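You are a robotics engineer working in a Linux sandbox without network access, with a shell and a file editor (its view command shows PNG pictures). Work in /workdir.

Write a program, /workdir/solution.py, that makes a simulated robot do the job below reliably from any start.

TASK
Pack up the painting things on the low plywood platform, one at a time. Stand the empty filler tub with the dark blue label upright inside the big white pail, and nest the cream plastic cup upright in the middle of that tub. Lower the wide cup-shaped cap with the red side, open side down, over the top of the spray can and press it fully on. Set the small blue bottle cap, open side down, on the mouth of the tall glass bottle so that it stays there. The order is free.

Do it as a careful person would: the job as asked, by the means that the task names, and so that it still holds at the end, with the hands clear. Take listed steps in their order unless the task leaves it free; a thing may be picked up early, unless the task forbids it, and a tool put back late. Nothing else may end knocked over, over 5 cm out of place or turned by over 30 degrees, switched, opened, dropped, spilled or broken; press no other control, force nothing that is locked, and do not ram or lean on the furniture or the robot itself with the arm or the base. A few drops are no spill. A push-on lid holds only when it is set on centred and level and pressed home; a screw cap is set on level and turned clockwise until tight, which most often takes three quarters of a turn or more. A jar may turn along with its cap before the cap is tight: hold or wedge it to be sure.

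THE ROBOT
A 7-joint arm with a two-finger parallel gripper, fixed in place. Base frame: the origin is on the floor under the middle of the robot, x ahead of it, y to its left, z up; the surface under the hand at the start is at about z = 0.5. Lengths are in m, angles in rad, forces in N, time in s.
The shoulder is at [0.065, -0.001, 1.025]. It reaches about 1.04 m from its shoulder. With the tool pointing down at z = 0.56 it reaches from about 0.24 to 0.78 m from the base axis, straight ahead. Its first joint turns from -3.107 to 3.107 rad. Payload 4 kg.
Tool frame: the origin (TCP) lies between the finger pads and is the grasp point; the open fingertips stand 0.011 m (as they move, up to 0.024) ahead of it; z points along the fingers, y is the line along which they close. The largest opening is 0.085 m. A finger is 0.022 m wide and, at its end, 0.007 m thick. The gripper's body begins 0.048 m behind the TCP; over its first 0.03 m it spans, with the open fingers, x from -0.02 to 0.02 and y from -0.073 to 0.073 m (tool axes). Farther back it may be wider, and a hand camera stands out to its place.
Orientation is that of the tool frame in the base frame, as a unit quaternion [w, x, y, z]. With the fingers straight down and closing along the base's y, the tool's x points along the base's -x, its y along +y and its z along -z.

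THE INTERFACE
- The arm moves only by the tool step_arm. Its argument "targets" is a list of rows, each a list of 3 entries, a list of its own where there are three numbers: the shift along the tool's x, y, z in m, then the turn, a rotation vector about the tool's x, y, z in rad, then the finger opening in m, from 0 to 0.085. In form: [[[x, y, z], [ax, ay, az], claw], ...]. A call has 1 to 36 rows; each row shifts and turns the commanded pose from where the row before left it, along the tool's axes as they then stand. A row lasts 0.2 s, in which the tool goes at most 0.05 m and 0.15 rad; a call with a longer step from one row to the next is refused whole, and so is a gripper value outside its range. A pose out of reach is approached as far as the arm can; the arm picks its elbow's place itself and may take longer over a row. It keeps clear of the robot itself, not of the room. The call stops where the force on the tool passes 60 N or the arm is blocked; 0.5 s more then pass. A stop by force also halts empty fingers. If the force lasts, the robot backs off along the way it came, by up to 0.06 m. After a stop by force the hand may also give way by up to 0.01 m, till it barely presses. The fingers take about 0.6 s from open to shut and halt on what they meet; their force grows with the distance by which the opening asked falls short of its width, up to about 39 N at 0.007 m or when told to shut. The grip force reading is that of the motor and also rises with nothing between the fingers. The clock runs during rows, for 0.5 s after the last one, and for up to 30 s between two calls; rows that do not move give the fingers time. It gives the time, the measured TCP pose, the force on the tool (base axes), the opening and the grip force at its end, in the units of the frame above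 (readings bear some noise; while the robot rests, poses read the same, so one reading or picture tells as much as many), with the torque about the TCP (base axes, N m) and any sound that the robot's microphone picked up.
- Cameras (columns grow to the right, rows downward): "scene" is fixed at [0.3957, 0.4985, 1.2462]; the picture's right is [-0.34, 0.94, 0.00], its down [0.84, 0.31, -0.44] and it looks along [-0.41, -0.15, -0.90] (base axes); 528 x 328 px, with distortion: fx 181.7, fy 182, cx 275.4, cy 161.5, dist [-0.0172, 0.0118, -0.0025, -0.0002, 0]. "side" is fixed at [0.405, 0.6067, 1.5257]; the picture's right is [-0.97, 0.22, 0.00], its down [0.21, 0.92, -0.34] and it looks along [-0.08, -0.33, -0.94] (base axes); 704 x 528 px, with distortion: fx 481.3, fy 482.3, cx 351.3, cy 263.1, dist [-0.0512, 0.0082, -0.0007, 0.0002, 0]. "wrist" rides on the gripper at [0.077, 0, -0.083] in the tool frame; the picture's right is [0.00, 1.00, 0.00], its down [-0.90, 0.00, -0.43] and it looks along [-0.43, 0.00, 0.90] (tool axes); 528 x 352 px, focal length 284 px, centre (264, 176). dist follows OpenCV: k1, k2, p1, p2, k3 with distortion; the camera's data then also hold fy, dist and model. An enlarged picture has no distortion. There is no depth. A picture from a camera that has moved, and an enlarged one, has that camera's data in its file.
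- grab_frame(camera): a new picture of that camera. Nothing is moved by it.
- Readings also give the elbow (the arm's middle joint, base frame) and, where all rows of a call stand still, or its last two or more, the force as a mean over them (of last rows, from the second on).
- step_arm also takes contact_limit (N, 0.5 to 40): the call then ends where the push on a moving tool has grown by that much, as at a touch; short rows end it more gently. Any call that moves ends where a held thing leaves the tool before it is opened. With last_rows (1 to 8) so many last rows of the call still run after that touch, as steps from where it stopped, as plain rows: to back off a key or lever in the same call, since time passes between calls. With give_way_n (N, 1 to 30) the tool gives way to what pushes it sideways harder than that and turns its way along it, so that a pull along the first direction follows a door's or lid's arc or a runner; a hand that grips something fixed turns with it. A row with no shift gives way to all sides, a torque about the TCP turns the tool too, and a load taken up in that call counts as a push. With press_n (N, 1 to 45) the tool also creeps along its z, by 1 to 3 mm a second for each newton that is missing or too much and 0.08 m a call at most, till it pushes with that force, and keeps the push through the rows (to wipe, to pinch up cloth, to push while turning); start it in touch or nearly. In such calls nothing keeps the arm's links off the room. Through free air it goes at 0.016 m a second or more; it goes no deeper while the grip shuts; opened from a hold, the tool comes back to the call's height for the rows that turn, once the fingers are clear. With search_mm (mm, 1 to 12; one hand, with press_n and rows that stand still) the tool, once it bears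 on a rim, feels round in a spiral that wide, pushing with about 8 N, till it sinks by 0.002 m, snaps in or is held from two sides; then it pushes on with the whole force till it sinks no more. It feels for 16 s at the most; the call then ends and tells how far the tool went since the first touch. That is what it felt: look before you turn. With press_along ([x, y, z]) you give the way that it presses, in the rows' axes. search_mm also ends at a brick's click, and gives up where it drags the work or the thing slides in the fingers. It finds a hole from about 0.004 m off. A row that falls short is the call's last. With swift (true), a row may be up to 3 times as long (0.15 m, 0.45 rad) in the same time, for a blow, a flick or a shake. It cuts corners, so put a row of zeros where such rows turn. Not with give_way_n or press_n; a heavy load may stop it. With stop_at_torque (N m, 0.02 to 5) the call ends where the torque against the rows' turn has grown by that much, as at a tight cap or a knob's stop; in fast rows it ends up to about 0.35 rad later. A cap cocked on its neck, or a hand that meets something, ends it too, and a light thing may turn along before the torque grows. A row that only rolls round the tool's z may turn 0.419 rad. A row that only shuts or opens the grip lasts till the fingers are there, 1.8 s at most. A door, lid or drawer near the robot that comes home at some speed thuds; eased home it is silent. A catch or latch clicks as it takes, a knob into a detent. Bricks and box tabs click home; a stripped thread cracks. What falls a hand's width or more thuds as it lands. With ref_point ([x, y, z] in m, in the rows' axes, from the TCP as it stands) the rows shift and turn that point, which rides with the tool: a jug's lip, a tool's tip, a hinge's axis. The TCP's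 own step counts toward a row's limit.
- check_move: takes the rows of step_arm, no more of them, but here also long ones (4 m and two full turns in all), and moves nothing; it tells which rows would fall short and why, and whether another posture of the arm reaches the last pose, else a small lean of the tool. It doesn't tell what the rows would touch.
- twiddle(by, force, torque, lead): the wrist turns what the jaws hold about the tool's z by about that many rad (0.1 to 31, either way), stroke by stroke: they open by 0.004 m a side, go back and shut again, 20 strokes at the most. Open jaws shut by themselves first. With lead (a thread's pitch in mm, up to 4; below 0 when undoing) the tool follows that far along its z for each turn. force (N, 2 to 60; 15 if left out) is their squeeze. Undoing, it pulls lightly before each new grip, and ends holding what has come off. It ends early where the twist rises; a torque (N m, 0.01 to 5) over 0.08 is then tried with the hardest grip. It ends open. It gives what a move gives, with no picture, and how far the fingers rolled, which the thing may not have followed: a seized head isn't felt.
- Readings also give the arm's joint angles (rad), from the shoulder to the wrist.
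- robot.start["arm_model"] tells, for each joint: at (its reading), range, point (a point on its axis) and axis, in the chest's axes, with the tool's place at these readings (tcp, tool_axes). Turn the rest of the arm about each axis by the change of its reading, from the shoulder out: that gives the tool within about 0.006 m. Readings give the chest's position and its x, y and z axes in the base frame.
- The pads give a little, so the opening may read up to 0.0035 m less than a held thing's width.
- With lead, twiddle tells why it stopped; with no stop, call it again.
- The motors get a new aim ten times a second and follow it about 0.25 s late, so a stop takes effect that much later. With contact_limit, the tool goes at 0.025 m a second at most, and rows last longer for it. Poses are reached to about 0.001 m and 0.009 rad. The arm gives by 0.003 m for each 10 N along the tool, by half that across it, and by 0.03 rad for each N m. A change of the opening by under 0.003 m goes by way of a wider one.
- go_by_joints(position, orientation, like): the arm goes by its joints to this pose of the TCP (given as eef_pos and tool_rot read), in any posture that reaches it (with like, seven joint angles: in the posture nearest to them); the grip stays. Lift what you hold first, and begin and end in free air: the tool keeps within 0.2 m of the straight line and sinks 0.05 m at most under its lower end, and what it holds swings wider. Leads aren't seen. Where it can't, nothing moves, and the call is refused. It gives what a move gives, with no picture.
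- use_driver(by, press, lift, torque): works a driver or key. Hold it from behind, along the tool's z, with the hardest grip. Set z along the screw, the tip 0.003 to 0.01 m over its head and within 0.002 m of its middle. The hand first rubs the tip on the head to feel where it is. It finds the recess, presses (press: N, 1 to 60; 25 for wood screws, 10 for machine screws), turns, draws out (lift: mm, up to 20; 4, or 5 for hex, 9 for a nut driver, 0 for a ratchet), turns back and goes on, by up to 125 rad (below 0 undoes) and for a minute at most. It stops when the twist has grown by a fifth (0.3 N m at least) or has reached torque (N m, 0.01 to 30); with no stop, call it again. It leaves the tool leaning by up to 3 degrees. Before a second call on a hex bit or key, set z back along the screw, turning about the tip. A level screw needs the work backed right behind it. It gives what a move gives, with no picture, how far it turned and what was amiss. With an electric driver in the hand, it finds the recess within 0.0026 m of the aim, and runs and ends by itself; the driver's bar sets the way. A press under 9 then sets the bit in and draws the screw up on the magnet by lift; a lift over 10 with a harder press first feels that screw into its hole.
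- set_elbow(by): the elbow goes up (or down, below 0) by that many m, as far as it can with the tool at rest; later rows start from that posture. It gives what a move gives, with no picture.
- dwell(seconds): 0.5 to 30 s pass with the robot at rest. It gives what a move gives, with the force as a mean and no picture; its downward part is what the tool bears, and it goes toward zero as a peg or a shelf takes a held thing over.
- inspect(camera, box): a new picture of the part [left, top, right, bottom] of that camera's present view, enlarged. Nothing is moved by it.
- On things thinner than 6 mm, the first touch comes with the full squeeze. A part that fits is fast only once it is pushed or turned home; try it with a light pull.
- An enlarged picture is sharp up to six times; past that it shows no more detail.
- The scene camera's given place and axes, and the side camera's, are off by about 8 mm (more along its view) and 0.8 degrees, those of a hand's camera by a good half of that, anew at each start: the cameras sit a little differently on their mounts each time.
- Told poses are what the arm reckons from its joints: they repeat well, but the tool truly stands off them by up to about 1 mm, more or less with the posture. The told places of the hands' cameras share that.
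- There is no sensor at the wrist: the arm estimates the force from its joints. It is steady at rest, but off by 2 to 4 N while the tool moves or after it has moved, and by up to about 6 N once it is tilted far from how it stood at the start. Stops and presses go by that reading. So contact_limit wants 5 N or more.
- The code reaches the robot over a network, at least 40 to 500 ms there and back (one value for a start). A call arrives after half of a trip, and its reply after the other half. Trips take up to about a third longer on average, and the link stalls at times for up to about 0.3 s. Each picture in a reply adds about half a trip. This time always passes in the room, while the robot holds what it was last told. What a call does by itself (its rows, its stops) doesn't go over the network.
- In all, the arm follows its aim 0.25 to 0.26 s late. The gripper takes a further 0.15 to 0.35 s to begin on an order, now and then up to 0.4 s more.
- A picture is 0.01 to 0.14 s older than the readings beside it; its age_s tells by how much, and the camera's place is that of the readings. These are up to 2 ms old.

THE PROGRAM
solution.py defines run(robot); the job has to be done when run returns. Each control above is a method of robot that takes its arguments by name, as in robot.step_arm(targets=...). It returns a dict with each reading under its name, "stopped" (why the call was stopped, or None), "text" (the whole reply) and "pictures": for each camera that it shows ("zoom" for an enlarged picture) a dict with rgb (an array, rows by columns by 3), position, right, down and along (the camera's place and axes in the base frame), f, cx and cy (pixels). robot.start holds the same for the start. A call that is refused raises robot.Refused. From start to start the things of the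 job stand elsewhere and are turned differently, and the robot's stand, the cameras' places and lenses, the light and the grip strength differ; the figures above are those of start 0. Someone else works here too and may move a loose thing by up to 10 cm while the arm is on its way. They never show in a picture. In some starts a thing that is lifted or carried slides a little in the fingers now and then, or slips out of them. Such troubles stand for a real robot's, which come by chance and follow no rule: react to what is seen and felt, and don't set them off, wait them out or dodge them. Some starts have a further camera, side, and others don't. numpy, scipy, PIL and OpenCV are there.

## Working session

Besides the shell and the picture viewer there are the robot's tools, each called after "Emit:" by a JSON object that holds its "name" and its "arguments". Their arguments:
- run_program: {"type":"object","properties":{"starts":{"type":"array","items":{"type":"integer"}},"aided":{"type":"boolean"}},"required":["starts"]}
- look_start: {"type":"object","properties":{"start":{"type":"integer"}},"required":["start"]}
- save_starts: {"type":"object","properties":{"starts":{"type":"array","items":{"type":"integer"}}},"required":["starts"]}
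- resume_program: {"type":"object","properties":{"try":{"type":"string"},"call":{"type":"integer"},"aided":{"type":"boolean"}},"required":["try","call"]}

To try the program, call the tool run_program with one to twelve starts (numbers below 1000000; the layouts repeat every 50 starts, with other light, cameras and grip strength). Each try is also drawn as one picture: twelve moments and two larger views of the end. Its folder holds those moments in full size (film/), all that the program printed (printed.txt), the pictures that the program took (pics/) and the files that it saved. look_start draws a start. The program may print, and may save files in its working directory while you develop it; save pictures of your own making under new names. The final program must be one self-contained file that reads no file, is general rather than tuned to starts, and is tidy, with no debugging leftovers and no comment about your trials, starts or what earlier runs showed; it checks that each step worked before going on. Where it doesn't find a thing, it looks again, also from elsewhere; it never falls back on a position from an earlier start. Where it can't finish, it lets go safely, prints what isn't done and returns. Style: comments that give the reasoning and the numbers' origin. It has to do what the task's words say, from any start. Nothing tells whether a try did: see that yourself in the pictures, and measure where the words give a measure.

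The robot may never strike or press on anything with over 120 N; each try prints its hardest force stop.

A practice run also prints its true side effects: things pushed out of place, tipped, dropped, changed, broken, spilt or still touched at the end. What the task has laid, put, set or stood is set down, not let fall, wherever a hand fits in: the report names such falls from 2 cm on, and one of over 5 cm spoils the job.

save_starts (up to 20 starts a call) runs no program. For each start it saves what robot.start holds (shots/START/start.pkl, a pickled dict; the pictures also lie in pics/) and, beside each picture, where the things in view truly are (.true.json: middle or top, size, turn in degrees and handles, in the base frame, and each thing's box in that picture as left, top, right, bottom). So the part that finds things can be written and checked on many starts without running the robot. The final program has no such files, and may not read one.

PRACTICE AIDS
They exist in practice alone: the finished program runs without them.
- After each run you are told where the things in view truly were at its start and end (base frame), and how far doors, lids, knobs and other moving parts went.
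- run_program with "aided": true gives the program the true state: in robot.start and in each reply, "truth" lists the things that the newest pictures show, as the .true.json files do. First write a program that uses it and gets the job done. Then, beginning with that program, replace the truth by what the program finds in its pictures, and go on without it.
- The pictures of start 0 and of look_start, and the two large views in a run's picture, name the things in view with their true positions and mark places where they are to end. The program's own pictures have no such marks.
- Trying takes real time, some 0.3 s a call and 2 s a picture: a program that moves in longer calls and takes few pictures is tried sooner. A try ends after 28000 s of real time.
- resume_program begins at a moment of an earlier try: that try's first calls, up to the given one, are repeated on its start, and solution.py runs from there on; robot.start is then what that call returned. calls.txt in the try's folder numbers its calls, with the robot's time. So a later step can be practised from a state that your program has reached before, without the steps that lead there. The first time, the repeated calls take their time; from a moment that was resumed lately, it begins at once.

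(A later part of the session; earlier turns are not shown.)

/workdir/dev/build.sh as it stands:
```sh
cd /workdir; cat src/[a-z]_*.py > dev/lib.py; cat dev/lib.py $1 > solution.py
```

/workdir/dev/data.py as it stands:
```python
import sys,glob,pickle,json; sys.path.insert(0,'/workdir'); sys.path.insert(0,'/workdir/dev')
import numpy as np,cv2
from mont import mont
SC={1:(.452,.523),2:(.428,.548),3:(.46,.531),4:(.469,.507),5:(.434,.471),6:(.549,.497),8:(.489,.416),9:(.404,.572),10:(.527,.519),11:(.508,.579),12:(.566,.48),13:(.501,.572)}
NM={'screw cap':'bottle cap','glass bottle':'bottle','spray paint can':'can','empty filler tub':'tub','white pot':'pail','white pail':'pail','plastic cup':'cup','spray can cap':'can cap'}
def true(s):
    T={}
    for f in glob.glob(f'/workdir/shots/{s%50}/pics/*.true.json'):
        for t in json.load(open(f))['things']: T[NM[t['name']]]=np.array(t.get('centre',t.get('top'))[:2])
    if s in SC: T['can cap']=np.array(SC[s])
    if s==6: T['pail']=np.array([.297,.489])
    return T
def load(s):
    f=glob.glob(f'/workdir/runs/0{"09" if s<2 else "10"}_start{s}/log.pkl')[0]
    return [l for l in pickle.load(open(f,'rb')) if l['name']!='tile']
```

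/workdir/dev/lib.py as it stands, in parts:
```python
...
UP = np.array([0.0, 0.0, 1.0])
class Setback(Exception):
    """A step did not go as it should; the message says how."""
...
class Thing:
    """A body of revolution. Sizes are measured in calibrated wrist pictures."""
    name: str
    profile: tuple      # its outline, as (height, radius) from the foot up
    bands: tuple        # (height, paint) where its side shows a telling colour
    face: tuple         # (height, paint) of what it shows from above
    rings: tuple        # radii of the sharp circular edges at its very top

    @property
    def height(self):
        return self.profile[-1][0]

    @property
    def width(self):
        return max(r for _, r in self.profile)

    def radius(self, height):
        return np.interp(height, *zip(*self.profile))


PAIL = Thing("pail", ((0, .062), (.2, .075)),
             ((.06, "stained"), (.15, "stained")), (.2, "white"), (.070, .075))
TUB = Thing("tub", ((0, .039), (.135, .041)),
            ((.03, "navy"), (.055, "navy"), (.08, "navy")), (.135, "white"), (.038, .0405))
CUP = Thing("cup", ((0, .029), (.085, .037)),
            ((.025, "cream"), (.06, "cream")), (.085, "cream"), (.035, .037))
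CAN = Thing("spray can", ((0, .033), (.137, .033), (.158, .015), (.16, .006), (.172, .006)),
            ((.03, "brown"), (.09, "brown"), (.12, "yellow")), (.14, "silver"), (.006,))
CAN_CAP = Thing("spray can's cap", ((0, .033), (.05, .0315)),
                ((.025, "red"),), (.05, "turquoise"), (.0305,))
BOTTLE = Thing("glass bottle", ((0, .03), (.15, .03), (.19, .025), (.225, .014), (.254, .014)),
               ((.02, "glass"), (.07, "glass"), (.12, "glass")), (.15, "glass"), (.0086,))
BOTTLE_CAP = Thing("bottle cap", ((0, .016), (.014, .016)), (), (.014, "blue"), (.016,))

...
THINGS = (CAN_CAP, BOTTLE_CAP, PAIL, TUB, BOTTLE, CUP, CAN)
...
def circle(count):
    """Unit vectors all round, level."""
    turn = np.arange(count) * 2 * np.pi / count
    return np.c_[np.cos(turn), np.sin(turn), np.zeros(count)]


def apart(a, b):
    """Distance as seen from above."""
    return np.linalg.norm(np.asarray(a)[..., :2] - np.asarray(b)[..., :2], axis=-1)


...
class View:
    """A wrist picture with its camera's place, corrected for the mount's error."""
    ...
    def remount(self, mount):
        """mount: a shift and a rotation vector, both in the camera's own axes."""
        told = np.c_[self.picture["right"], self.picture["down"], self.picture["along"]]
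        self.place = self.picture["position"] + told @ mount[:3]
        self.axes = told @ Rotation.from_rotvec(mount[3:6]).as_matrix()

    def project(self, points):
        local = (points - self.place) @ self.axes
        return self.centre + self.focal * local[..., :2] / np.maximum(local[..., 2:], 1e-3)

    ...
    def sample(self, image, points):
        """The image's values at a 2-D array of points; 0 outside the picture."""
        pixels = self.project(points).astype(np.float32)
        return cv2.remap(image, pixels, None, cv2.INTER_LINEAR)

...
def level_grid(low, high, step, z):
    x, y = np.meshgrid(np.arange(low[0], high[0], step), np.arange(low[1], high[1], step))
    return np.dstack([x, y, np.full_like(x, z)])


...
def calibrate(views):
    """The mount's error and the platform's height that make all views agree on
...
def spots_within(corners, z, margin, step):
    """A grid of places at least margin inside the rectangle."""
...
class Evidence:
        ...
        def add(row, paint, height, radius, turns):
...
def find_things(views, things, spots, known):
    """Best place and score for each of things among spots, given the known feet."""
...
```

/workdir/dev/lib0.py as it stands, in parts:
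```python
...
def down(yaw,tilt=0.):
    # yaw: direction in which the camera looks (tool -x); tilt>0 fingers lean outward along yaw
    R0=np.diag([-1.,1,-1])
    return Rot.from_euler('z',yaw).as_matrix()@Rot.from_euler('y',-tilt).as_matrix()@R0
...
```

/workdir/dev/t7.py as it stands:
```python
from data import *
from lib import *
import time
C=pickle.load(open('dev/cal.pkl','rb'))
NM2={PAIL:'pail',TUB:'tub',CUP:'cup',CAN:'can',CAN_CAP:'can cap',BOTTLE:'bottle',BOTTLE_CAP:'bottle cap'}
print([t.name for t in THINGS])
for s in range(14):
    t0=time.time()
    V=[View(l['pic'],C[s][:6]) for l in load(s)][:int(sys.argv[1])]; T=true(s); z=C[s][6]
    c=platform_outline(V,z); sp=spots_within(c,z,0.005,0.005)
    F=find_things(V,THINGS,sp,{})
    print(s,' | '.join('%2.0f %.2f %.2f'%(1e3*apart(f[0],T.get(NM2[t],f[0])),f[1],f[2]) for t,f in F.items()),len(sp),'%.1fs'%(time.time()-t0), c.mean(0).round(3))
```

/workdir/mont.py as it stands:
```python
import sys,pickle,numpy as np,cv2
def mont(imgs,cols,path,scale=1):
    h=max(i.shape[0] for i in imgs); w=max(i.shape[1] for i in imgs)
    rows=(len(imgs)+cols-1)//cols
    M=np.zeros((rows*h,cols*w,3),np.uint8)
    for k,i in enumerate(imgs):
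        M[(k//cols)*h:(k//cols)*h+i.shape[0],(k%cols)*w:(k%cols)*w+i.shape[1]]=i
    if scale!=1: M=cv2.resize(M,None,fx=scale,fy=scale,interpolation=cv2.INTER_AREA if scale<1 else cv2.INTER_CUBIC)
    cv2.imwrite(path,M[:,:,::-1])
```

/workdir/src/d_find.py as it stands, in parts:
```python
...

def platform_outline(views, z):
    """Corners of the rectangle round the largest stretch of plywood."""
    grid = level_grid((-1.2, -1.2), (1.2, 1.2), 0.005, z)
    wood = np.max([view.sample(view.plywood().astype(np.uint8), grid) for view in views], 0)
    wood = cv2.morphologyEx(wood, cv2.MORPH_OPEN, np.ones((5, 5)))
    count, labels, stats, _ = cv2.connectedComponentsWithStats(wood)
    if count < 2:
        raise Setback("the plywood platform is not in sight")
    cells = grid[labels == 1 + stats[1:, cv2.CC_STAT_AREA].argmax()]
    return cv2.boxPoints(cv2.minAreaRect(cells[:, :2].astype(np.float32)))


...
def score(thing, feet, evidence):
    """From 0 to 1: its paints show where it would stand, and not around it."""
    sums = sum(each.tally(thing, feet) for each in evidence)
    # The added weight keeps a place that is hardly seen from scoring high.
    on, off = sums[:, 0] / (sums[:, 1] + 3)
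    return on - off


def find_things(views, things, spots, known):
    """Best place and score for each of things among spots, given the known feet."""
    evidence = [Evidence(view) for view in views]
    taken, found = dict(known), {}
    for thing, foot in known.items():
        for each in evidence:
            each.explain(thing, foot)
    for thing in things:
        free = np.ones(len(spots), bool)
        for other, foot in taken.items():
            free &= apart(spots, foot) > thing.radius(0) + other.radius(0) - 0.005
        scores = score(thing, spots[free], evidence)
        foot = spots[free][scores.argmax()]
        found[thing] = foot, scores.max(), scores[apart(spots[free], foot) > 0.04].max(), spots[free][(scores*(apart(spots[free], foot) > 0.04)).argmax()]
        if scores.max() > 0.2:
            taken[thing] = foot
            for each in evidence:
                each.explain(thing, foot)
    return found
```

View /workdir/v/a.png

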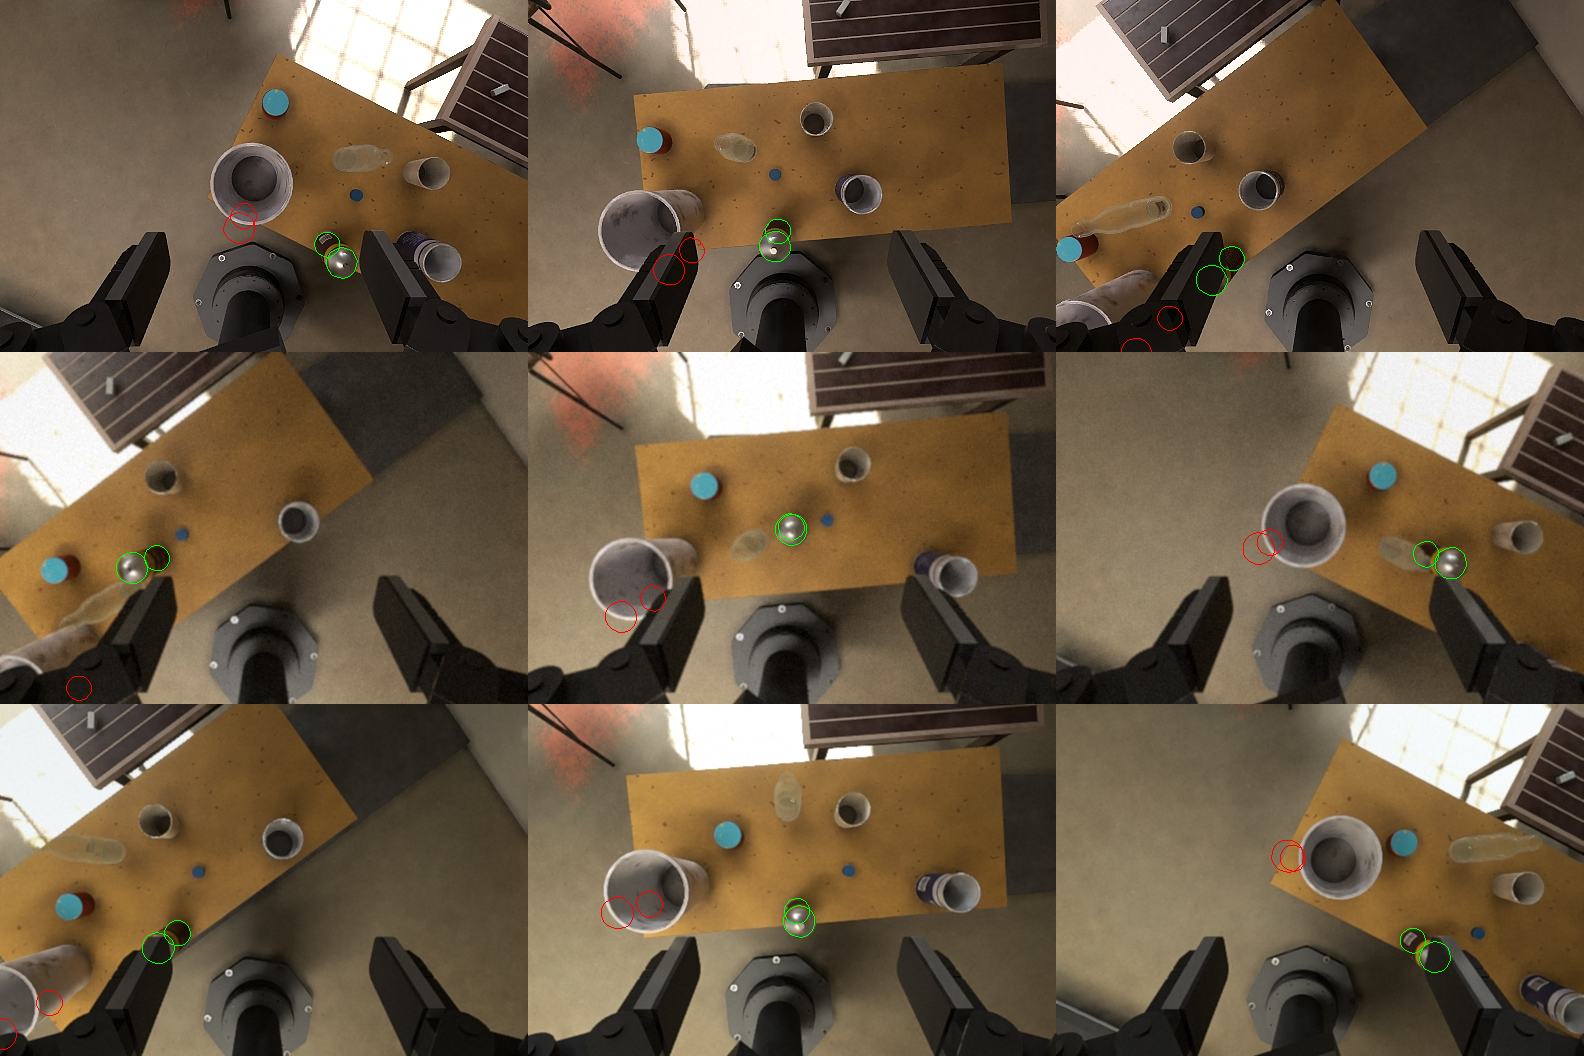

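```bash
cd /workdir && python3 - <<'E'
p='src/d_find.py'; s=open(p).read()
s=s.replace('''    # The added weight keeps a place that is hardly seen from scoring high.
    on, off = sums[:, 0] / (sums[:, 1] + 3)
    return on - off
''','''    # The added weights keep a place that is hardly seen from scoring high.
    return sums[0, 0] / (sums[0, 1] + 4) - (sums[1, 0] + 1) / (sums[1, 1] + 4)
''')
s=s.replace('''            free &= apart(spots, foot) > thing.radius(0) + other.radius(0) - 0.005
''','''            free &= apart(spots, foot) > thing.radius(0) + other.radius(0)
''')
s=s.replace("if scores.max() > 0.2:","if scores.max() > SEEN:")
s=s.replace('''def platform_outline''','''SEEN = 0.12     # least score of a thing that is there; they mostly score 0.3 to 0.7


def platform_outline''')
open(p,'w').write(s)
E
cat > src/e_fit.py <<'E'

# ---------------------------------------------- measuring a top by its edges

@dataclass
class Top:
    """A thing's top as measured: its middle, its axis, and the share of its
    outline along which an edge was found."""
    middle: np.ndarray
    axis: np.ndarray
    share: float

    @property
    def tilt(self):
        return np.arccos(min(self.axis[2], 1.0))


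def edge_image(view, blur):
    """Colour structure tensor, in units of the picture's own grain."""
    rgb = cv2.GaussianBlur(view.rgb, (0, 0), blur)
    gx, gy = cv2.Sobel(rgb, cv2.CV_32F, 1, 0), cv2.Sobel(rgb, cv2.CV_32F, 0, 1)
    tensor = np.dstack([(gx * gx).sum(2), 2 * (gx * gy).sum(2), (gy * gy).sum(2)])
    return tensor / np.float32(np.median(tensor[..., 0] + tensor[..., 2]) + 0.5)


def measure_top(view, thing, middle, reach, rise=0.0, axis=UP):
    """Fit the circles of the thing's top to the picture's edges, up to reach to
    the side of middle. With rise, its height may be that far off and its tilt
    is fitted too; without, both are taken as known."""
    spokes, radii = circle(90), np.array(thing.rings)[:, None, None]
    metres = np.linalg.norm(middle - view.place) / view.focal       # size of a pixel

    def outline(x, grow=0.0):
        tipped = Rotation.from_rotvec([x[3], x[4], 0]).apply(spokes)
        return (x[:3] + (radii + grow) * tipped).reshape(-1, 3)

    def normals(x):
        loops = view.project(outline(x)).reshape(len(radii), -1, 2)
        along = (np.roll(loops, 1, 1) - np.roll(loops, -1, 1)).reshape(-1, 2)
        return np.c_[along[:, 1], -along[:, 0]] / np.linalg.norm(along, axis=1, keepdims=True)

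    def strength(edges, points, n):
        tensor = view.sample(edges, points)
        across = (tensor * np.c_[n[:, 0] ** 2, n[:, 0] * n[:, 1], n[:, 1] ** 2]).sum(-1)
        return np.maximum(across, 0), tensor[..., 0] + tensor[..., 2]

    # First try every shift. Heights are tried along the line of sight, where they
    # change the size alone. Strong edges count no more than plain ones.
    x = expected = np.r_[middle, np.cross(UP, axis)[:2]]
    step = max(min(radii.min() / 10, 0.001), reach / 25)
    sight = (middle - view.place) / (middle - view.place)[2]
    heights = np.linspace(-rise, rise, 1 + 2 * int(rise / 0.002))
    shifts = level_grid((-reach, -reach), (reach + step / 2,) * 2, step, 0).reshape(-1, 3)
    edges, n = edge_image(view, max(0.6 * step / metres, 1.2)), normals(x)
    best = -np.inf
    for height in heights:
        across, whole = strength(edges, (shifts + height * sight)[:, None] + outline(x), n)
        scores = ((2 * across - whole) / (whole + 8)).mean(1)
        if scores.max() > best:
            best, shift = scores.max(), shifts[scores.argmax()] + height * sight
    x = x + np.r_[shift, 0, 0]

    # Then draw the circles to the nearest edge on each spoke.
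    edges = edge_image(view, max(0.0002 / metres, 1.2))
    free = [0, 1, 2, 3, 4] if rise else [0, 1]
    close = max(0.0003, 1.2 * metres)
    for window in (0.0012, 0.001, 0.001):
        n, grows = normals(x), np.linspace(-1, 1, 41) * max(window, 2.5 * metres)
        points = np.array([outline(x, grow) for grow in grows])
        across, whole = strength(edges, points, n)
        peak, spoke = across.argmax(0), np.arange(len(n))
        good = ((peak > 0) & (peak < len(grows) - 1) & (across[peak, spoke] > 6)
                & (across[peak, spoke] > 0.8 * whole[peak, spoke]))
        pixels = view.project(points[peak, spoke])

        def misfit(values):
            y = x.copy()
            y[free] = values
            gaps = ((view.project(outline(y)) - pixels) * n).sum(1) * metres / close
            # A weak pull toward the expected tilt settles what the outline leaves open.
            return np.r_[gaps[good], (y - expected)[3:] / 0.2]

        fit = least_squares(misfit, x[free], loss="cauchy", f_scale=0.5, x_scale=0.001)
        x[free] = fit.x
    good[good] = abs(fit.fun[:-2]) < 1
    share = good.reshape(len(radii), -1).any(0).mean()
    return Top(x[:3], Rotation.from_rotvec([x[3], x[4], 0]).apply(UP), share)

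E
cat > src/f_arm.py <<'E'

# ------------------------------------------------------------------- the arm

SHOULDER = np.array([0.065, 0.0, 1.025])
CAMERA = np.array([0.077, 0.0, -0.083])         # in the tool frame, as the task gives it
OPEN = 0.085


def tool_axes(yaw, lean):
    """The tool pointing down with its camera's side toward yaw, then turned about
    the fingers' closing line so that they lean that way."""
    return Rotation.from_euler("ZY", [yaw, -lean]).as_matrix() @ np.diag([1.0, -1.0, -1.0])


def to_polar(place):
    x, y = place[:2] - SHOULDER[:2]
    return np.array([np.hypot(x, y), np.arctan2(y, x), place[2]])


def from_polar(radius, bearing, z):
    return np.array([SHOULDER[0] + radius * np.cos(bearing), SHOULDER[1] + radius * np.sin(bearing), z])


class Arm:
    """Absolute moves on top of step_arm's relative rows, and the wrist camera."""

    def __init__(self, robot):
        self.robot = robot
        self.mount = np.zeros(6)
        self.opening = OPEN
        self.read(robot.start)
        self.aim_anew()
        # The camera as told, in the tool frame, for aiming enlargements.
        self.lens = View(robot.start["pictures"]["wrist"], self.mount)
        self.lens_axes = self.axes.T @ self.lens.axes

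    def read(self, reply):
        self.reply = reply
        self.place = np.array(reply["eef_pos"], float)
        w, x, y, z = reply["tool_rot"]
        self.axes = Rotation.from_quat([x, y, z, w]).as_matrix()

    def aim_anew(self):
        """Take the measured orientation as the commanded one. The last joint reads
        about yaw less bearing, which tells how often the wrist is wound round."""
        self.aim = self.axes
        wound = to_polar(self.place)[1] + self.reply["joint angles"][6]
        yaw = np.arctan2(self.axes[1, 0], self.axes[0, 0])
        self.yaw = wound + (yaw - wound + np.pi) % (2 * np.pi) - np.pi
        self.lean = np.arcsin(self.axes[2, 0])

    def go(self, place, yaw=None, lean=None, step=0.04, **options):
        """Move on an arc round the shoulder, which keeps clear of the robot, and come
        to rest. Shifts start from the measured place, so errors do not add up.
        Returns why it was stopped, or None."""
        start = np.r_[to_polar(self.place), self.yaw, self.lean]
        end = np.r_[to_polar(place), self.yaw if yaw is None else yaw,
                    self.lean if lean is None else lean]
        change = end - start
        length = np.linalg.norm(change[:3] * [1, max(start[0], end[0]), 1])
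        turn = np.linalg.norm(change[3:])
        count = int(max(length / step, turn / 0.12)) + 1
        rows, at, axes = [], self.place, self.aim
        for pose in np.linspace(start, end, count + 1)[1:]:
            next_at, next_axes = from_polar(*pose[:3]), tool_axes(*pose[3:])
            rows.append([(axes.T @ (next_at - at)).tolist(),
                         Rotation.from_matrix(axes.T @ next_axes).as_rotvec().tolist(), self.opening])
            at, axes = next_at, next_axes
        rows += self.rest(3)
        for first in range(0, len(rows), 36):
            self.read(self.robot.step_arm(targets=rows[first:first + 36], **options))
            if self.reply["stopped"]:
                break
        self.aim, self.yaw, self.lean = axes, end[3], end[4]
        stopped = self.reply["stopped"]
        astray = Rotation.from_matrix(axes @ self.axes.T).magnitude() > 0.03
        if astray:
            self.aim_anew()
        if not stopped and (astray or np.linalg.norm(self.place - place) > 0.008):
            stopped = "the arm fell short"
        return stopped

    def rest(self, rows):
        return [[[0, 0, 0], [0, 0, 0], self.opening]] * rows

    def move(self, place, yaw=None, lean=None, **options):
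        """A move through what should be free air."""
        stopped = self.go(place, yaw, lean, **options)
        if stopped:
            raise Setback(f"a move was cut short ({stopped})")

    def grip(self, opening):
        self.opening = opening
        self.read(self.robot.step_arm(targets=self.rest(4)))
        return self.reply["width"]

    def raise_elbow(self):
        """The elbow drifts sideways over long moves and takes the wrist's range with it."""
        self.read(self.robot.set_elbow(by=0.3))

    def look(self):
        return View(self.robot.grab_frame(camera="wrist")["pictures"]["wrist"], self.mount)

    def look_at(self, point, radius):
        """An enlarged picture of the ball round point."""
        lens, axes = self.lens, self.axes @ self.lens_axes
        lens.picture = dict(position=self.place + self.axes @ CAMERA,
                            right=axes[:, 0], down=axes[:, 1], along=axes[:, 2])
        lens.remount(self.mount)
        pixels = lens.project(point + radius * circle(16))
        size = np.array(lens.rgb.shape[1::-1])
        middle, span = (pixels.max(0) + pixels.min(0)) / 2, np.ptp(pixels, axis=0)
        # The box keeps the picture's shape; past six times there is no more detail.
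        span = size * np.clip((span / size).max(), 1 / 6, 1)
        corner = np.clip(middle - span / 2, 0, size - span)
        box = np.r_[corner, corner + span].round().astype(int).tolist()
        return View(self.robot.inspect(camera="wrist", box=box)["pictures"]["zoom"], self.mount)

E
cat > src/g_plan.py <<'E'

# ------------------------------------------------- choosing the hand's pose

def fingertip(opening):
    """How far the fingertips stand ahead of the TCP: they swing out as they shut."""
    return np.interp(opening, [0, .03, .05, .07, OPEN], [.024, .024, .022, .017, .011])


def hand_points(opening):
    """Points on the hand's outside, in the tool frame, as the fixed cameras show it."""
    tip, half = fingertip(opening), opening / 2
    links = np.interp(opening, [0, OPEN], [.063, .074])
    boxes = (((-.011, .011), (0, half + .013), (-.015, tip)),       # fingers
             ((-.018, .018), (0, half + .031), (-.048, -.018)),     # knuckles
             ((-.020, .020), (0, links), (-.100, -.045)),           # linkage
             ((-.055, -.03), (0, .025), (-.120, -.083)),            # connector
             ((.04, .100), (0, .035), (-.113, -.078)),              # camera
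             ((.04, .092), (0, .048), (-.200, -.135)))              # the wrist's own camera
    points = [np.stack(np.meshgrid(np.linspace(*x, 3), np.linspace(-y[1], y[1], 9),
                                   np.linspace(*z, 3)), -1).reshape(-1, 3) for x, y, z in boxes]
    for z, radius in ((-.08, .038), (-.11, .038), (-.14, .047), (-.19, .047), (-.25, .047)):
        points.append(z * UP + radius * circle(16))                 # body and wrist
    return np.concatenate(points)


def clearance(points, feet):
    """Least distance of points from the things at feet. All that lies under a
    thing's outline counts as solid, since the hand comes straight down."""
    least = np.inf
    for thing, foot in feet.items():
        side, height = apart(points, foot)[:, None], points[:, 2:] - foot[2]
        levels = np.r_[np.arange(0, thing.height, 0.015), thing.height]
        least = min(least, np.hypot(np.maximum(side - thing.radius(levels), 0),
                                    np.maximum(height - levels, 0)).min())
    return least


def within_reach(place, yaw, lean):
    """The wrist's centre lies 0.31 behind the TCP, and by the arm's model 0.27 to
    0.73 from the shoulder; both ends are given a margin."""
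    wrist = place - 0.31 * tool_axes(yaw, lean)[:, 2]
    return 0.30 < np.linalg.norm(wrist - SHOULDER) < 0.716


def best_yaw(place, top, lean, opening, obstacles):
    """(cost, yaw) of the best way to come down from height top to place with this lean."""
    points, best = hand_points(opening), (np.inf, None)
    nearby = {thing: foot for thing, foot in obstacles.items() if apart(foot, place) < 0.35}
    # The last joint turns 3.05 rad either way from the camera facing outward.
    for turn in np.linspace(-2.6, 2.6, 27):
        yaw = to_polar(place)[1] + turn
        if all(within_reach(np.r_[place[:2], z], yaw, lean) for z in (place[2], top)):
            room = clearance(place + points @ tool_axes(yaw, lean).T, nearby)
            if room > 0.004:
                # Room counts up to 2.5 cm, and the more the less there is of it.
                best = min(best, (0.02 / min(room, 0.025) + 0.1 * abs(turn), yaw))
    return best

E
sh dev/build.sh; python3 dev/t7.py 3 | cut -c1-140; python3 - <<'E'
import pickle
L=pickle.load(open('/workdir/runs/011_start10/log.pkl','rb'))
print({k:v for k,v in L[0]['pic'].items() if k!='rgb'})
E
```

```text
["spray can's cap", 'bottle cap', 'pail', 'tub', 'glass bottle', 'cup', 'spray can']
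0  0 0.57 0.09 |  1 0.58 -0.04 |  1 0.47 0.17 |  5 0.28 0.07 |  3 0.45 0.11 |  1 0.40 0.15 |  2 0.33 0.20 15687 2.4s [0.554 0.304]
1  1 0.61 0.06 |  1 0.60 -0.04 |  3 0.47 0.17 |  3 0.54 0.11 |  1 0.57 0.13 |  4 0.42 0.19 |  3 0.19 0.10 15687 2.3s [0.588 0.34 ]
2  1 0.54 0.06 |  1 0.61 -0.04 |  1 0.56 0.17 |  5 0.29 0.07 |  2 0.49 0.16 |  3 0.53 0.21 |  4 0.35 0.12 15416 2.3s [0.588 0.272]
3  3 0.70 0.09 |  3 0.60 -0.04 |  3 0.43 0.24 |  4 0.54 0.10 |  3 0.58 0.13 |  8 0.49 0.16 |  1 0.28 0.09 15604 2.4s [0.589 0.339]
4  2 0.65 0.08 |  3 0.52 -0.04 |  3 0.46 0.23 |  3 0.58 0.07 |  2 0.58 0.14 |  8 0.48 0.16 |  2 0.27 0.07 15687 2.4s [0.518 0.34 ]
5  2 0.63 0.08 |  2 0.55 -0.03 |  1 0.34 0.15 |  3 0.42 0.10 |  5 0.44 0.15 |  5 0.53 0.14 |  3 0.40 0.10 15876 2.4s [0.483 0.305]
6  1 0.71 0.09 |  1 0.71 -0.03 |  3 0.50 0.18 |  6 0.35 0.07 |  2 0.65 0.19 |  7 0.51 0.23 |  4 0.31 0.10 15687 2.4s [0.588 0.342]
7  0 0.59 0.12 |  2 0.63 -0.04 |  7 0.36 0.13 |  3 0.35 0.11 |  5 0.50 0.13 |  5 0.51 0.20 |  4 0.30 0.10 15687 2.4s [0.554 0.376]
8  2 0.68 0.09 |  1 0.63 -0.03 |  5 0.32 0.16 |  2 0.47 0.13 |  4 0.49 0.13 |  6 0.49 0.14 |  3 0.26 0.11 15416 2.8s [0.518 0.267]
9  4 0.56 0.08 |  3 0.29 -0.04 |  4 0.39 0.16 |  4 0.57 0.10 |  2 0.57 0.22 |  2 0.47 0.14 |  5 0.39 0.19 15876 2.4s [0.555 0.304]
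10  1 0.62 0.07 |  1 0.45 -0.03 |  2 0.48 0.18 |  3 0.47 0.10 |  0 0.54 0.25 |  6 0.45 0.19 |  5 0.42 0.07 15687 2.4s [0.554 0.376]
11  3 0.59 0.09 |  4 0.58 -0.03 |  3 0.49 0.16 |  4 0.59 0.11 |  1 0.47 0.17 |  3 0.52 0.23 |  1 0.30 0.10 15604 2.4s [0.551 0.306]
12  4 0.60 0.09 |  5 0.48 -0.03 |  1 0.48 0.15 |  6 0.53 0.09 |  1 0.47 0.17 |  6 0.53 0.19 |  2 0.39 0.10 15687 2.6s [0.553 0.375]
13  3 0.61 0.09 |  3 0.65 -0.03 |  3 0.47 0.19 |  6 0.29 0.09 |  4 0.56 0.22 |  5 0.50 0.17 |  4 0.34 0.08 15687 2.4s [0.554 0.301]
{'position': array([0.6125, 0.0841, 1.2273]), 'right': array([ 0.149 , -0.9888,  0.0038]), 'down': array([-0.9877, -0.1487,  0.0486]), 'along': array([-0.0475, -0.0111, -0.9988]), 'f': 283.6, 'cx': 264.0, 'cy': 176.0, 'age_s': 0.108}
```

```bash
cd /workdir && python3 - <<'E'
p='src/a_head.py'; s=open(p).read()
s=s.replace("rings: tuple        # radii of the sharp circular edges at its very top","rings: tuple        # (depth under its top, radius) of the edges seen from above")
s=s.replace("(.070, .075))","((0, .070), (0, .075)))").replace("(.038, .0405))","((0, .038), (0, .0405)))").replace("(.035, .037))","((0, .035), (0, .037)))")
s=s.replace('"silver"), (.006,))','"silver"), ((0, .006), (.035, .033)))').replace("(.0305,))","((0, .0305),))").replace("(.0086,))","((0, .0086),))").replace('"blue"), (.016,))','"blue"), ((0, .016),))')
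open(p,'w').write(s)
p='src/e_fit.py'; s=open(p).read()
s=s.replace("    spokes, radii = circle(90), np.array(thing.rings)[:, None, None]\n","    depths, radii = np.array(thing.rings).T[..., None, None]\n")
s=s.replace('''        tipped = Rotation.from_rotvec([x[3], x[4], 0]).apply(spokes)
        return (x[:3] + (radii + grow) * tipped).reshape(-1, 3)
''','''        rings = ((radii + grow) * circle(90) - depths * UP).reshape(-1, 3)
        return x[:3] + Rotation.from_rotvec([x[3], x[4], 0]).apply(rings)
''')
open(p,'w').write(s)
E
cat > src/h_job.py <<'E'

# ------------------------------------------------------------------- the job

@dataclass(frozen=True)
class Grip:
    free: float     # the opening that leaves the thing free
    hold: float     # the opening asked to hold it
    bite: float     # how far the fingertips reach past its top


# The tub is as wide as the open hand, and no finger fits between cup and tub, so
# both are held from inside: the fingers' backs, 0.013 out from the pads, are spread
# about 7 mm past the wall. The cup is held near its rim, to reach far into the tub.
GRIPS = {
    TUB: Grip(0.03, 0.057, 0.021),
    CUP: Grip(0.03, 0.047, 0.012),
    CAN_CAP: Grip(OPEN, 0.0, 0.026),
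    BOTTLE_CAP: Grip(0.055, 0.0, 0.0115),
}

# What each thing goes on or in, and how high its foot then is over that one's foot.
SEATS = {
    TUB: (PAIL, 0.004),
    CUP: (TUB, 0.0055),
    CAN_CAP: (CAN, 0.144),
    BOTTLE_CAP: (BOTTLE, 0.242),
}


def grip_offset(thing, yaw, lean):
    """From the middle of the thing's top to the TCP that holds it."""
    grip = GRIPS[thing]
    pads = fingertip(grip.hold or 2 * thing.width) - grip.bite / 2
    # A leaning finger, 0.022 wide, dips one corner.
    return (0.011 * abs(np.sin(lean)) - grip.bite / 2) * UP - pads * tool_axes(yaw, lean)[:, 2]


class Job:
    def __init__(self, robot):
        self.arm = Arm(robot)
        self.level = 0.5            # the platform's top
        self.corners = None
        self.feet = {}              # where things stand
        self.placed = set()
        self.held = None            # the thing in the hand ...
        self.hold = None            # ... and its Top, in the tool frame

    # ---- looking

    def sweep(self):
        """Pictures from above, over the whole quarter ahead and to the left."""
        bearings = [0.0, 0.47, 0.93, 1.4]
        if to_polar(self.arm.place)[1] > 0.7:
            bearings.reverse()
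        self.rise()
        self.arm.opening = OPEN
        views = []
        for bearing in bearings:
            # Leaning by 0.4 makes the tilted camera look about straight down.
            self.arm.move(from_polar(0.45, bearing, 1.12), bearing, 0.4)
            views.append(self.arm.look())
        return views

    def prepare(self):
        arm = self.arm
        views = self.sweep()
        arm.raise_elbow()
        self.corners = platform_outline(views, self.level)
        bearing = to_polar(np.r_[self.corners.mean(0), 0])[1]
        # Turning the camera about the upright shows its shift; leaning it, its height.
        for radius, z, turn, lean in ((.53, .92, 0, .8), (.58, .86, -1.5, 0), (.62, .86, 0, 0),
                                      (.58, .86, 1.5, 0), (.52, .86, 2.6, 0)):
            arm.move(from_polar(radius, bearing, z), bearing + turn, lean)
            views.append(arm.look())
        arm.mount, self.level, matches = calibrate(views)
        if matches < 40:
            raise Setback("too few specks on the plywood to calibrate the camera")
        self.corners = platform_outline(views, self.level)
        self.locate(views)

    def locate(self, views):
        loose = [thing for thing in THINGS if thing not in self.placed]
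        spots = spots_within(self.corners, self.level, 0.005, 0.005)
        found = find_things(views, loose, spots, {})
        for thing, (foot, quality, *_) in found.items():
            if quality > SEEN:
                self.feet[thing] = foot
            else:
                self.feet.pop(thing, None)

    def top_of(self, thing):
        return self.feet[thing] + thing.height * UP

    def measure(self, thing, reach):
        """Measure a standing thing from where the camera is."""
        middle = self.top_of(thing)
        view = self.arm.look_at(middle, thing.rings[-1][1] + reach + 0.004)
        top = measure_top(view, thing, middle, reach)
        if top.share < 0.3:
            raise Setback(f"the {thing.name} is not where it was")
        self.feet[thing] = top.middle - thing.height * UP
        return top.middle

    def measure_held(self):
        """Measure the held thing; its Top in the base frame."""
        arm, thing = self.arm, self.held
        middle, axis = arm.place + arm.axes @ self.hold.middle, arm.axes @ self.hold.axis
        view = arm.look_at(middle, thing.rings[-1][1] + 0.012)
        top = measure_top(view, thing, middle, 0.008, 0.008, axis)
        if top.share < 0.3:
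            raise Setback(f"the {thing.name} is not in the hand as it should be")
        self.hold = Top((top.middle - arm.place) @ arm.axes, top.axis @ arm.axes, top.share)
        return top

    # ---- getting about

    def travel_height(self, thing=None):
        """Of the TCP, with the fingers and what they hold 3 cm over the bottle."""
        hanging = thing.height + 0.012 if thing else 0.0
        return self.level + BOTTLE.height + 0.03 + max(hanging, 0.03)

    def rise(self):
        top = self.travel_height(self.held)
        if self.arm.place[2] < top - 0.005:
            self.arm.move(np.r_[self.arm.place[:2], top])

    def hover(self, place, yaw, lean):
        self.rise()
        self.arm.move(np.r_[place[:2], self.travel_height(self.held)], yaw, lean)

    def obstacles(self, *but):
        return {thing: foot for thing, foot in self.feet.items() if thing not in but}

    def approach(self, thing, foot, lean, *but):
        """(cost, yaw) for the hand at the thing when it stands at foot."""
        place = foot + thing.height * UP + grip_offset(thing, 0, 0)
        grip = GRIPS[thing]
        return best_yaw(place, self.travel_height(thing), lean, max(grip.free, grip.hold),
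                        self.obstacles(thing, *but))

    def seat_of(self, thing):
        base, height = SEATS[thing]
        return self.feet[base] + height * UP

    def plan(self, thing):
        """(lean, yaw to pick it, whether it can go straight to its seat). It keeps
        its lean in the hand, and only an upright hand fits into the pail."""
        plans = []
        for lean in np.arange(-6, 15) * 0.05:
            cost, yaw = self.approach(thing, self.feet[thing], lean)
            if yaw is None:
                continue
            seating = np.inf
            if lean == 0 or (lean > 0 and thing in (CAN_CAP, BOTTLE_CAP)):
                seating = self.seating(thing, lean)[0]
            # Setting it down on the way, to take it anew, is rated as a tight squeeze.
            plans.append((cost + 3 * abs(lean) + min(seating, 4), lean, yaw, seating < 4))
        if not plans:
            raise Setback(f"there is no room for the hand at the {thing.name}")
        return min(plans)[1:]

    def seating(self, thing, lean):
        inside = (PAIL, TUB) if thing in (TUB, CUP) else (SEATS[thing][0],)
        return self.approach(thing, self.seat_of(thing), lean, *inside)

    # ---- handling

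    def pick(self, thing, yaw, lean):
        arm, grip = self.arm, GRIPS[thing]
        offset = grip_offset(thing, yaw, lean)
        self.hover(self.top_of(thing) + offset, yaw, lean)
        arm.raise_elbow()
        arm.grip(grip.free)
        top = self.measure(thing, 0.015)
        above = (grip.bite + 0.025) * UP
        arm.move(top + offset + above)
        top = self.measure(thing, 0.005)
        arm.move(top + offset + 0.5 * above)
        arm.move(top + offset, contact_limit=12)
        arm.grip(grip.hold)
        self.held = thing
        self.hold = Top((top - arm.place) @ arm.axes, UP @ arm.axes, 1.0)
        self.measure_held()
        arm.move(arm.place + 0.03 * UP, step=0.01)
        self.measure_held()
        del self.feet[thing]

    def let_go(self, foot):
        thing = self.held
        self.arm.grip(GRIPS[thing].free)
        self.held, self.feet[thing] = None, foot
        self.arm.move(self.arm.place + 0.04 * UP, step=0.01)

    def carry_top_to(self, middle, **options):
        """Move so that the middle of the held thing's top comes to middle."""
        return self.arm.go(middle - self.arm.axes @ self.hold.middle, **options)

    def set_aside(self):
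        """Stand the held thing on a free spot within easy reach."""
        arm, thing = self.arm, self.held
        spots = spots_within(self.corners, self.level, 0.07, 0.02)
        room = np.min([apart(spots, foot) - other.width for other, foot in self.feet.items()], 0)
        merit = (np.minimum(room, 0.12) - 0.05 * apart(spots, arm.place)
                 - np.maximum(abs(apart(spots, SHOULDER) - 0.55) - 0.12, 0))
        for foot in spots[np.argsort(-merit)[:30]]:
            yaw = self.approach(thing, foot, arm.lean)[1]
            if yaw is not None:
                break
        else:
            raise Setback(f"there is no free spot for the {thing.name}")
        self.hover(foot, yaw, arm.lean)
        self.measure_held()
        top = foot + thing.height * UP
        self.carry_top_to(top + 0.015 * UP)
        self.measure_held()
        self.carry_top_to(top, contact_limit=8)
        self.let_go(foot)

    def fetch(self, thing):
        for _ in range(2):
            lean, yaw, direct = self.plan(thing)
            self.pick(thing, yaw, lean)
            if direct:
                return
            self.set_aside()
        raise Setback(f"the {thing.name} cannot be held so that it fits its place")

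    def sight_seat(self):
        """Measure what the held thing goes on from straight above, then hover over it."""
        arm, thing = self.arm, self.held
        base, lean = SEATS[thing][0], arm.lean
        yaw = self.seating(thing, lean)[1]
        for reach in (0.015, 0.004):
            self.hover(self.feet[base] - (0.5 if base is PAIL else 1) * tool_axes(yaw, lean) @ CAMERA, yaw, lean)
            self.measure(base, reach)
        self.hover(self.feet[base], yaw, lean)
        self.measure_held()

    def line_up(self, gap):
        """Bring the held thing in line with its seat, its foot gap over the top of that."""
        thing = self.held
        base = SEATS[thing][0]
        aim = self.top_of(base) + (gap + thing.height) * UP
        for _ in range(4):
            self.carry_top_to(aim)
            if apart(self.measure_held().middle, aim) < 0.0003:
                break

    def seat(self):
        arm, thing = self.arm, self.held
        self.sight_seat()
        self.line_up(0.008)
        foot = self.seat_of(thing)
        top = foot + thing.height * UP
        if thing is TUB:
            stopped = self.carry_top_to(top, contact_limit=10)
        elif thing is CUP:
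            stopped = self.carry_top_to(self.top_of(TUB) - 0.028 * UP, contact_limit=10)
        else:
            stopped = self.carry_top_to(top - 0.004 * UP, contact_limit=20 if thing is CAN_CAP else 6, step=0.003)
        print("seat", thing.name, stopped, arm.reply["wrist_force"], [l for l in arm.reply["text"].splitlines() if "heard" in l])
        self.measure_held()
        self.let_go(foot)
        self.placed.add(thing)
        self.measure(thing, 0.008)

    def run(self):
        self.prepare()
        for thing in SEATS:
            self.fetch(thing)
            self.seat()
        self.rise()


def run(robot):
    Job(robot).run()
E
cat > dev/t9.py <<'E'
from data import *
from lib import *
NM2={PAIL:'pail',TUB:'tub',CUP:'cup',CAN:'can',CAN_CAP:'can cap',BOTTLE:'bottle',BOTTLE_CAP:'bottle cap'}
import time
for s in range(30):
    T=true(s); J=Job.__new__(Job); J.level=.5; J.feet={t:np.r_[T[n],.5] for t,n in NM2.items() if n in T}
    out=[]; t0=time.time()
    for th in SEATS:
        if th not in J.feet or SEATS[th][0] not in J.feet: out.append('-'); continue
        try:
            lean,yaw,direct=J.plan(th)
            pl=J.top_of(th)+grip_offset(th,yaw,lean); g=GRIPS[th]
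            room=clearance(pl+hand_points(max(g.free,g.hold))@tool_axes(yaw,lean).T,J.obstacles(th))
            out.append('%5.2f %4.1f %s %3d'%(lean,yaw-to_polar(pl)[1],'D' if direct else 'S',min(room,.1)*1e3))
        except Setback as e: out.append(str(e))
        J.feet[th]=J.seat_of(th)
    print(s,' | '.join(out),'%.1f'%(time.time()-t0))
E
sh dev/build.sh; python3 dev/t9.py
```

```text
0  0.00  0.0 D 100 |  0.00  0.0 D  88 | - |  0.00 -1.6 D  15 2.8
1  0.00  0.0 D 100 |  0.05  0.0 S  49 |  0.00  0.0 D  25 |  0.00  0.0 D  75 2.7
2  0.00  0.0 D  24 |  0.00  0.0 D  61 |  0.00  0.0 D  52 |  0.70 -0.4 D  13 4.6
3  0.00  0.0 D 100 |  0.05 -0.0 S 100 |  0.00  0.0 D  24 |  0.00 -0.8 D  11 2.1
4  0.00  0.0 D  81 |  0.10  0.0 S 100 |  0.00  0.0 D  79 |  0.70  1.8 D  30 2.1
5  0.00  0.0 D  44 |  0.00  0.0 D 100 |  0.00  0.0 D  95 |  0.00  0.0 D  39 3.0
6  0.15 -0.2 S  26 |  0.20  0.0 S 100 |  0.00  0.0 D  74 |  0.00  0.0 D  32 2.0
7  0.00  0.0 D 100 |  0.15  0.0 S 100 | - |  0.00 -1.2 D  12 1.9
8  0.20 -0.0 S  90 |  0.00  0.0 D 100 |  0.00  0.0 D  98 |  0.00 -0.8 D  25 2.1
9  0.00  0.0 D 100 |  0.00  0.0 D 100 |  0.00  0.0 D  77 |  0.00 -0.4 D   8 2.1
10  0.45  0.0 S 100 |  0.00  0.0 D  36 |  0.05  0.0 D  84 |  0.00 -0.8 D  25 2.7
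11  0.00  0.0 D 100 |  0.00  0.0 D  66 |  0.15  0.0 D  82 |  0.00  0.0 D  27 2.7
12  0.25  0.0 S  64 |  0.15  0.0 S  65 |  0.00  0.0 D  56 | there is no room for the hand at the bottle cap 2.1
13  0.00  0.0 D  29 |  0.05  0.0 S  86 |  0.10  0.0 D 100 |  0.65  1.4 D  36 1.8
14  0.00  0.0 D  97 |  0.10  0.0 S 100 | - | -0.30 -0.4 S  26 2.2
15  0.00  0.0 D 100 |  0.00  0.0 D 100 | - |  0.00  0.0 D  36 1.7
16  0.00  0.0 D  57 |  0.30  0.0 S 100 | - |  0.05  0.0 D  67 1.5
17  0.00  0.0 D 100 |  0.00  0.0 D  79 | - |  0.00  1.0 D  17 1.2
18  0.20  0.0 S  81 |  0.25  0.0 S  88 | - |  0.00  0.0 D  21 0.9
19  0.00  0.0 D 100 |  0.00 -0.4 D  28 | - |  0.70 -2.6 D  32 1.2
20  0.00  0.0 D  37 |  0.00  0.0 D  98 | - |  0.70 -1.2 D  36 1.5
21  0.00  0.0 D 100 |  0.20  0.0 S 100 | - |  0.60 -2.6 D  20 2.0
22  0.00  0.0 D 100 |  0.00  0.0 D 100 | - |  0.65 -0.4 D  36 1.5
23  0.15  0.0 S  66 |  0.35 -0.0 S 100 | - |  0.00  0.0 D  73 0.9
24  0.05 -0.0 S 100 |  0.00  0.0 D  84 | - |  0.00  0.0 D  60 2.4
25  0.00  0.0 D 100 |  0.00  0.0 D 100 | - |  0.00 -1.0 D  18 1.6
26  0.20  0.0 S  62 |  0.00  0.0 D 100 |  0.00  0.0 D  35 |  0.00  0.0 D  14 2.6
27  0.00  0.0 D  91 |  0.00  0.0 D 100 | - |  0.70  1.6 D  33 2.1
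28  0.00  0.0 D 100 |  0.00  0.0 D 100 | - |  0.65  0.0 D  25 2.9
29  0.00  0.0 D  83 |  0.00  0.0 D  37 | - |  0.00 -1.2 D   8 2.3
```

```bash
cd /workdir && cat > dev/t10.py <<'E'
from data import *
from lib import *
NM2={PAIL:'pail',TUB:'tub',CUP:'cup',CAN:'can',CAN_CAP:'can cap',BOTTLE:'bottle',BOTTLE_CAP:'bottle cap'}
for s in range(30):
    T=true(s); J=Job.__new__(Job); J.level=.5; J.feet={t:np.r_[T[n],.5] for t,n in NM2.items() if n in T and t not in (TUB,CUP,CAN_CAP)}
    c=J.feet[BOTTLE_CAP]; az=to_polar(c)[1]
    d=lambda t:'%3d@%4d'%(apart(J.feet[t],c)*1e3,np.degrees((np.arctan2(*(J.feet[t]-c)[1::-1])-az+np.pi)%(2*np.pi)-np.pi)) if t in J.feet else '-'
    out=[]
    for lean in (-.6,-.45,-.3,-.15,0,.15,.3,.45,.6,.8):
        best=-1
        for turn in np.linspace(-2.6,2.6,53):
            pl=J.top_of(BOTTLE_CAP)+grip_offset(BOTTLE_CAP,az+turn,lean)
            if within_reach(pl,az+turn,lean): best=max(best,clearance(pl+hand_points(.05)@tool_axes(az+turn,lean).T,J.obstacles(BOTTLE_CAP)))
        out.append('%3d'%(best*1e3))
    if int(out[4])<20: print('%2d r%.2f'%(s,to_polar(c)[0]),'can',d(CAN),'bottle',d(BOTTLE),'pail',d(PAIL),' '.join(out))
E
python3 dev/t10.py
```

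```text
 0 r0.53 can 147@ 176 bottle  99@  46 pail 267@ 107  43  43  39  29  16  10  15  23  33  43
 2 r0.56 can  77@ -53 bottle  90@  28 pail 224@ 122   0   0   0   0   0   0   0   6  16  19
 3 r0.58 can  97@ 176 bottle 189@  77 pail 428@ 117  23  30  41  24  11  11  15  20  21  17
 4 r0.58 can  81@ 121 bottle 228@ 130 pail 452@ 117  36  36  25   9   2   0   1   8  23  31
 7 r0.59 can 150@ 139 bottle  95@  68 pail 363@ 107  53  53  42  25  12   7  12  18  36  54
 9 r0.55 can  90@ 110 bottle 188@ 113 pail 407@ 113  46  45  34  18   8   4  10  12  33  46
12 r0.66 can  78@-172 bottle 151@  87 pail 278@ 141   0   0   0   2   0   0   0   0   0   0
13 r0.63 can 196@ 139 bottle  88@  84 pail 441@ 123  46  46  35  18   9   2   5  12  29  47
14 r0.59 can  82@ 160 bottle 221@  60 pail 274@ 108  13  21  26  10   3   0   3   8  14  10
16 r0.69 can 165@ 166 bottle 242@ 131 pail 454@ 142  65  63  63  63 -1000  63  63  65  64  62
17 r0.56 can 104@-165 bottle 200@ 141 pail 390@ 113  38  50  49  32  18  18  21  26  32  33
19 r0.49 can  76@-153 bottle 209@ 115 pail 357@ 115  31  31  20   3   0   0   0   5  21  24
20 r0.54 can  79@ -75 bottle 145@  32 pail 332@ 111  35  35  23   7   0   0   0   8  23  34
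21 r0.51 can  84@-160 bottle 123@ 109 pail 304@ 119  19  34  26  11   3   2   4   9  18   1
22 r0.49 can  86@ -21 bottle 170@  62 pail 258@ 121  18  18  28  13   3   3   7  11  29  42
25 r0.58 can 242@ 170 bottle  99@  77 pail 389@ 122  58  58  47  30  19  12  15  23  41  59
26 r0.54 can  97@ 133 bottle 190@  77 pail 408@ 127  53  53  42  25  14  10  17  19  39  45
27 r0.54 can  76@  89 bottle 146@  42 pail 348@ 110  32  32  21   4   0   0   0   6  21  33
28 r0.54 can  80@  -2 bottle 120@  89 pail 293@ 121  23  23  15   6   0   0   2   8  24  36
29 r0.45 can 231@ 122 bottle  89@  66 pail 468@ 112  47  47  36  19   8   3   8  14  30  48
```

```bash
cd /workdir && cat > dev/e7.py <<'E'
import pickle
def run(robot):
    a=Arm(robot); L=[]
    a.move(from_polar(.62,1.0,1.15),1.0,0.6); a.raise_elbow()
    a.move(from_polar(.70,1.0,1.15),1.0,1.3); a.grip(.045)
    for roll in (0,1.5708,1.45):
        if roll: a.read(robot.step_arm(targets=[[[0,0,0],[0,0,roll/5],.045]]*5+a.rest(3)))
        full=robot.grab_frame(camera='side')['pictures']['side']
        v=View(full,np.zeros(6)); c=v.project(a.place-.09*a.axes[:,2])
        z=robot.inspect(camera='side',box=[int(max(0,c[0]-230)),int(max(0,c[1]-200)),int(min(704,c[0]+230)),int(min(528,c[1]+200))])['pictures']['zoom']
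        L.append((dict(z),a.place,a.axes))
    pickle.dump(L,open('log.pkl','wb'))
E
sh dev/build.sh dev/e7.py
```

```text
(no output)
```

Emit:
{"name": "run_program", "arguments": {"starts": [5]}}

```text
start 5: the program ran to its end; ended at 22 s after 13 calls; force stops 0; side effects: none; picture: runs/012_start5/film.png
truly, at the start (base frame, m): screw cap middle [0.561, 0.188, 0.507], turned -45.0 degrees; glass bottle middle [0.408, 0.275, 0.627], turned 51.0 degrees; spray paint can middle [0.58, 0.329, 0.586], turned 85.0 degrees; empty filler tub middle [0.662, 0.22, 0.567], turned 171.0 degrees; white pot top [0.197, 0.415, 0.504], turned 154.0 degrees; plastic cup middle [0.675, 0.003, 0.542], turned -179.0 degrees
truly, at the end (base frame, m): screw cap middle [0.561, 0.188, 0.507], turned -45.0 degrees; glass bottle middle [0.408, 0.275, 0.627], turned 51.0 degrees; spray paint can middle [0.58, 0.329, 0.586], turned 85.0 degrees; empty filler tub middle [0.662, 0.22, 0.567], turned 171.0 degrees; white pot top [0.197, 0.415, 0.504], turned 154.0 degrees; plastic cup middle [0.675, 0.003, 0.542], turned -179.0 degrees
```

```bash
cd /workdir && cat > dev/t11.py <<'E'
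from data import *
from lib import *
L=pickle.load(open('runs/012_start5/log.pkl','rb')); ims=[]
for k,(pic,p,R) in enumerate(L):
    v=View(pic,np.zeros(6)); view=(v.place-p)@R; view/=np.linalg.norm(view); print(view.round(2))
    ax=1 if abs(view[0])>abs(view[1]) else 0
    zz,ss=np.meshgrid(np.arange(-.26,.04,.0004),np.arange(-.11,.11,.0004),indexing='ij')
    off=(0.04*np.sign(view[0]) if ax==1 else 0)
    P=p+zz[...,None]*R[:,2]+ss[...,None]*R[:,ax]+off*R[:,0]
    im=(255*(v.sample(v.rgb,P)/255).clip(0,1)**.5).astype(np.uint8); ov=im.copy()
    for g in np.arange(-.1,.11,.02): x=int((g+.11)/.0004); cv2.line(ov,(x,0),(x,750),(0,255,0)); cv2.putText(im,'%d'%round(g*1e3),(x,10),0,.4,(255,0,0))
    for g in np.arange(-.24,.04,.02): y=int((g+.26)/.0004); cv2.line(ov,(0,y),(550,y),(0,255,0)); cv2.putText(im,'%d'%round(g*1e3),(0,y),0,.4,(255,0,0))
    ims.append(cv2.addWeighted(im,.8,ov,.2,0))
mont(ims,3,'v/a.png')
E
python3 dev/t11.py
```

```text
[ 0.75  0.3  -0.59]
[ 0.3  -0.75 -0.59]
[-0.71 -0.39 -0.59]
```

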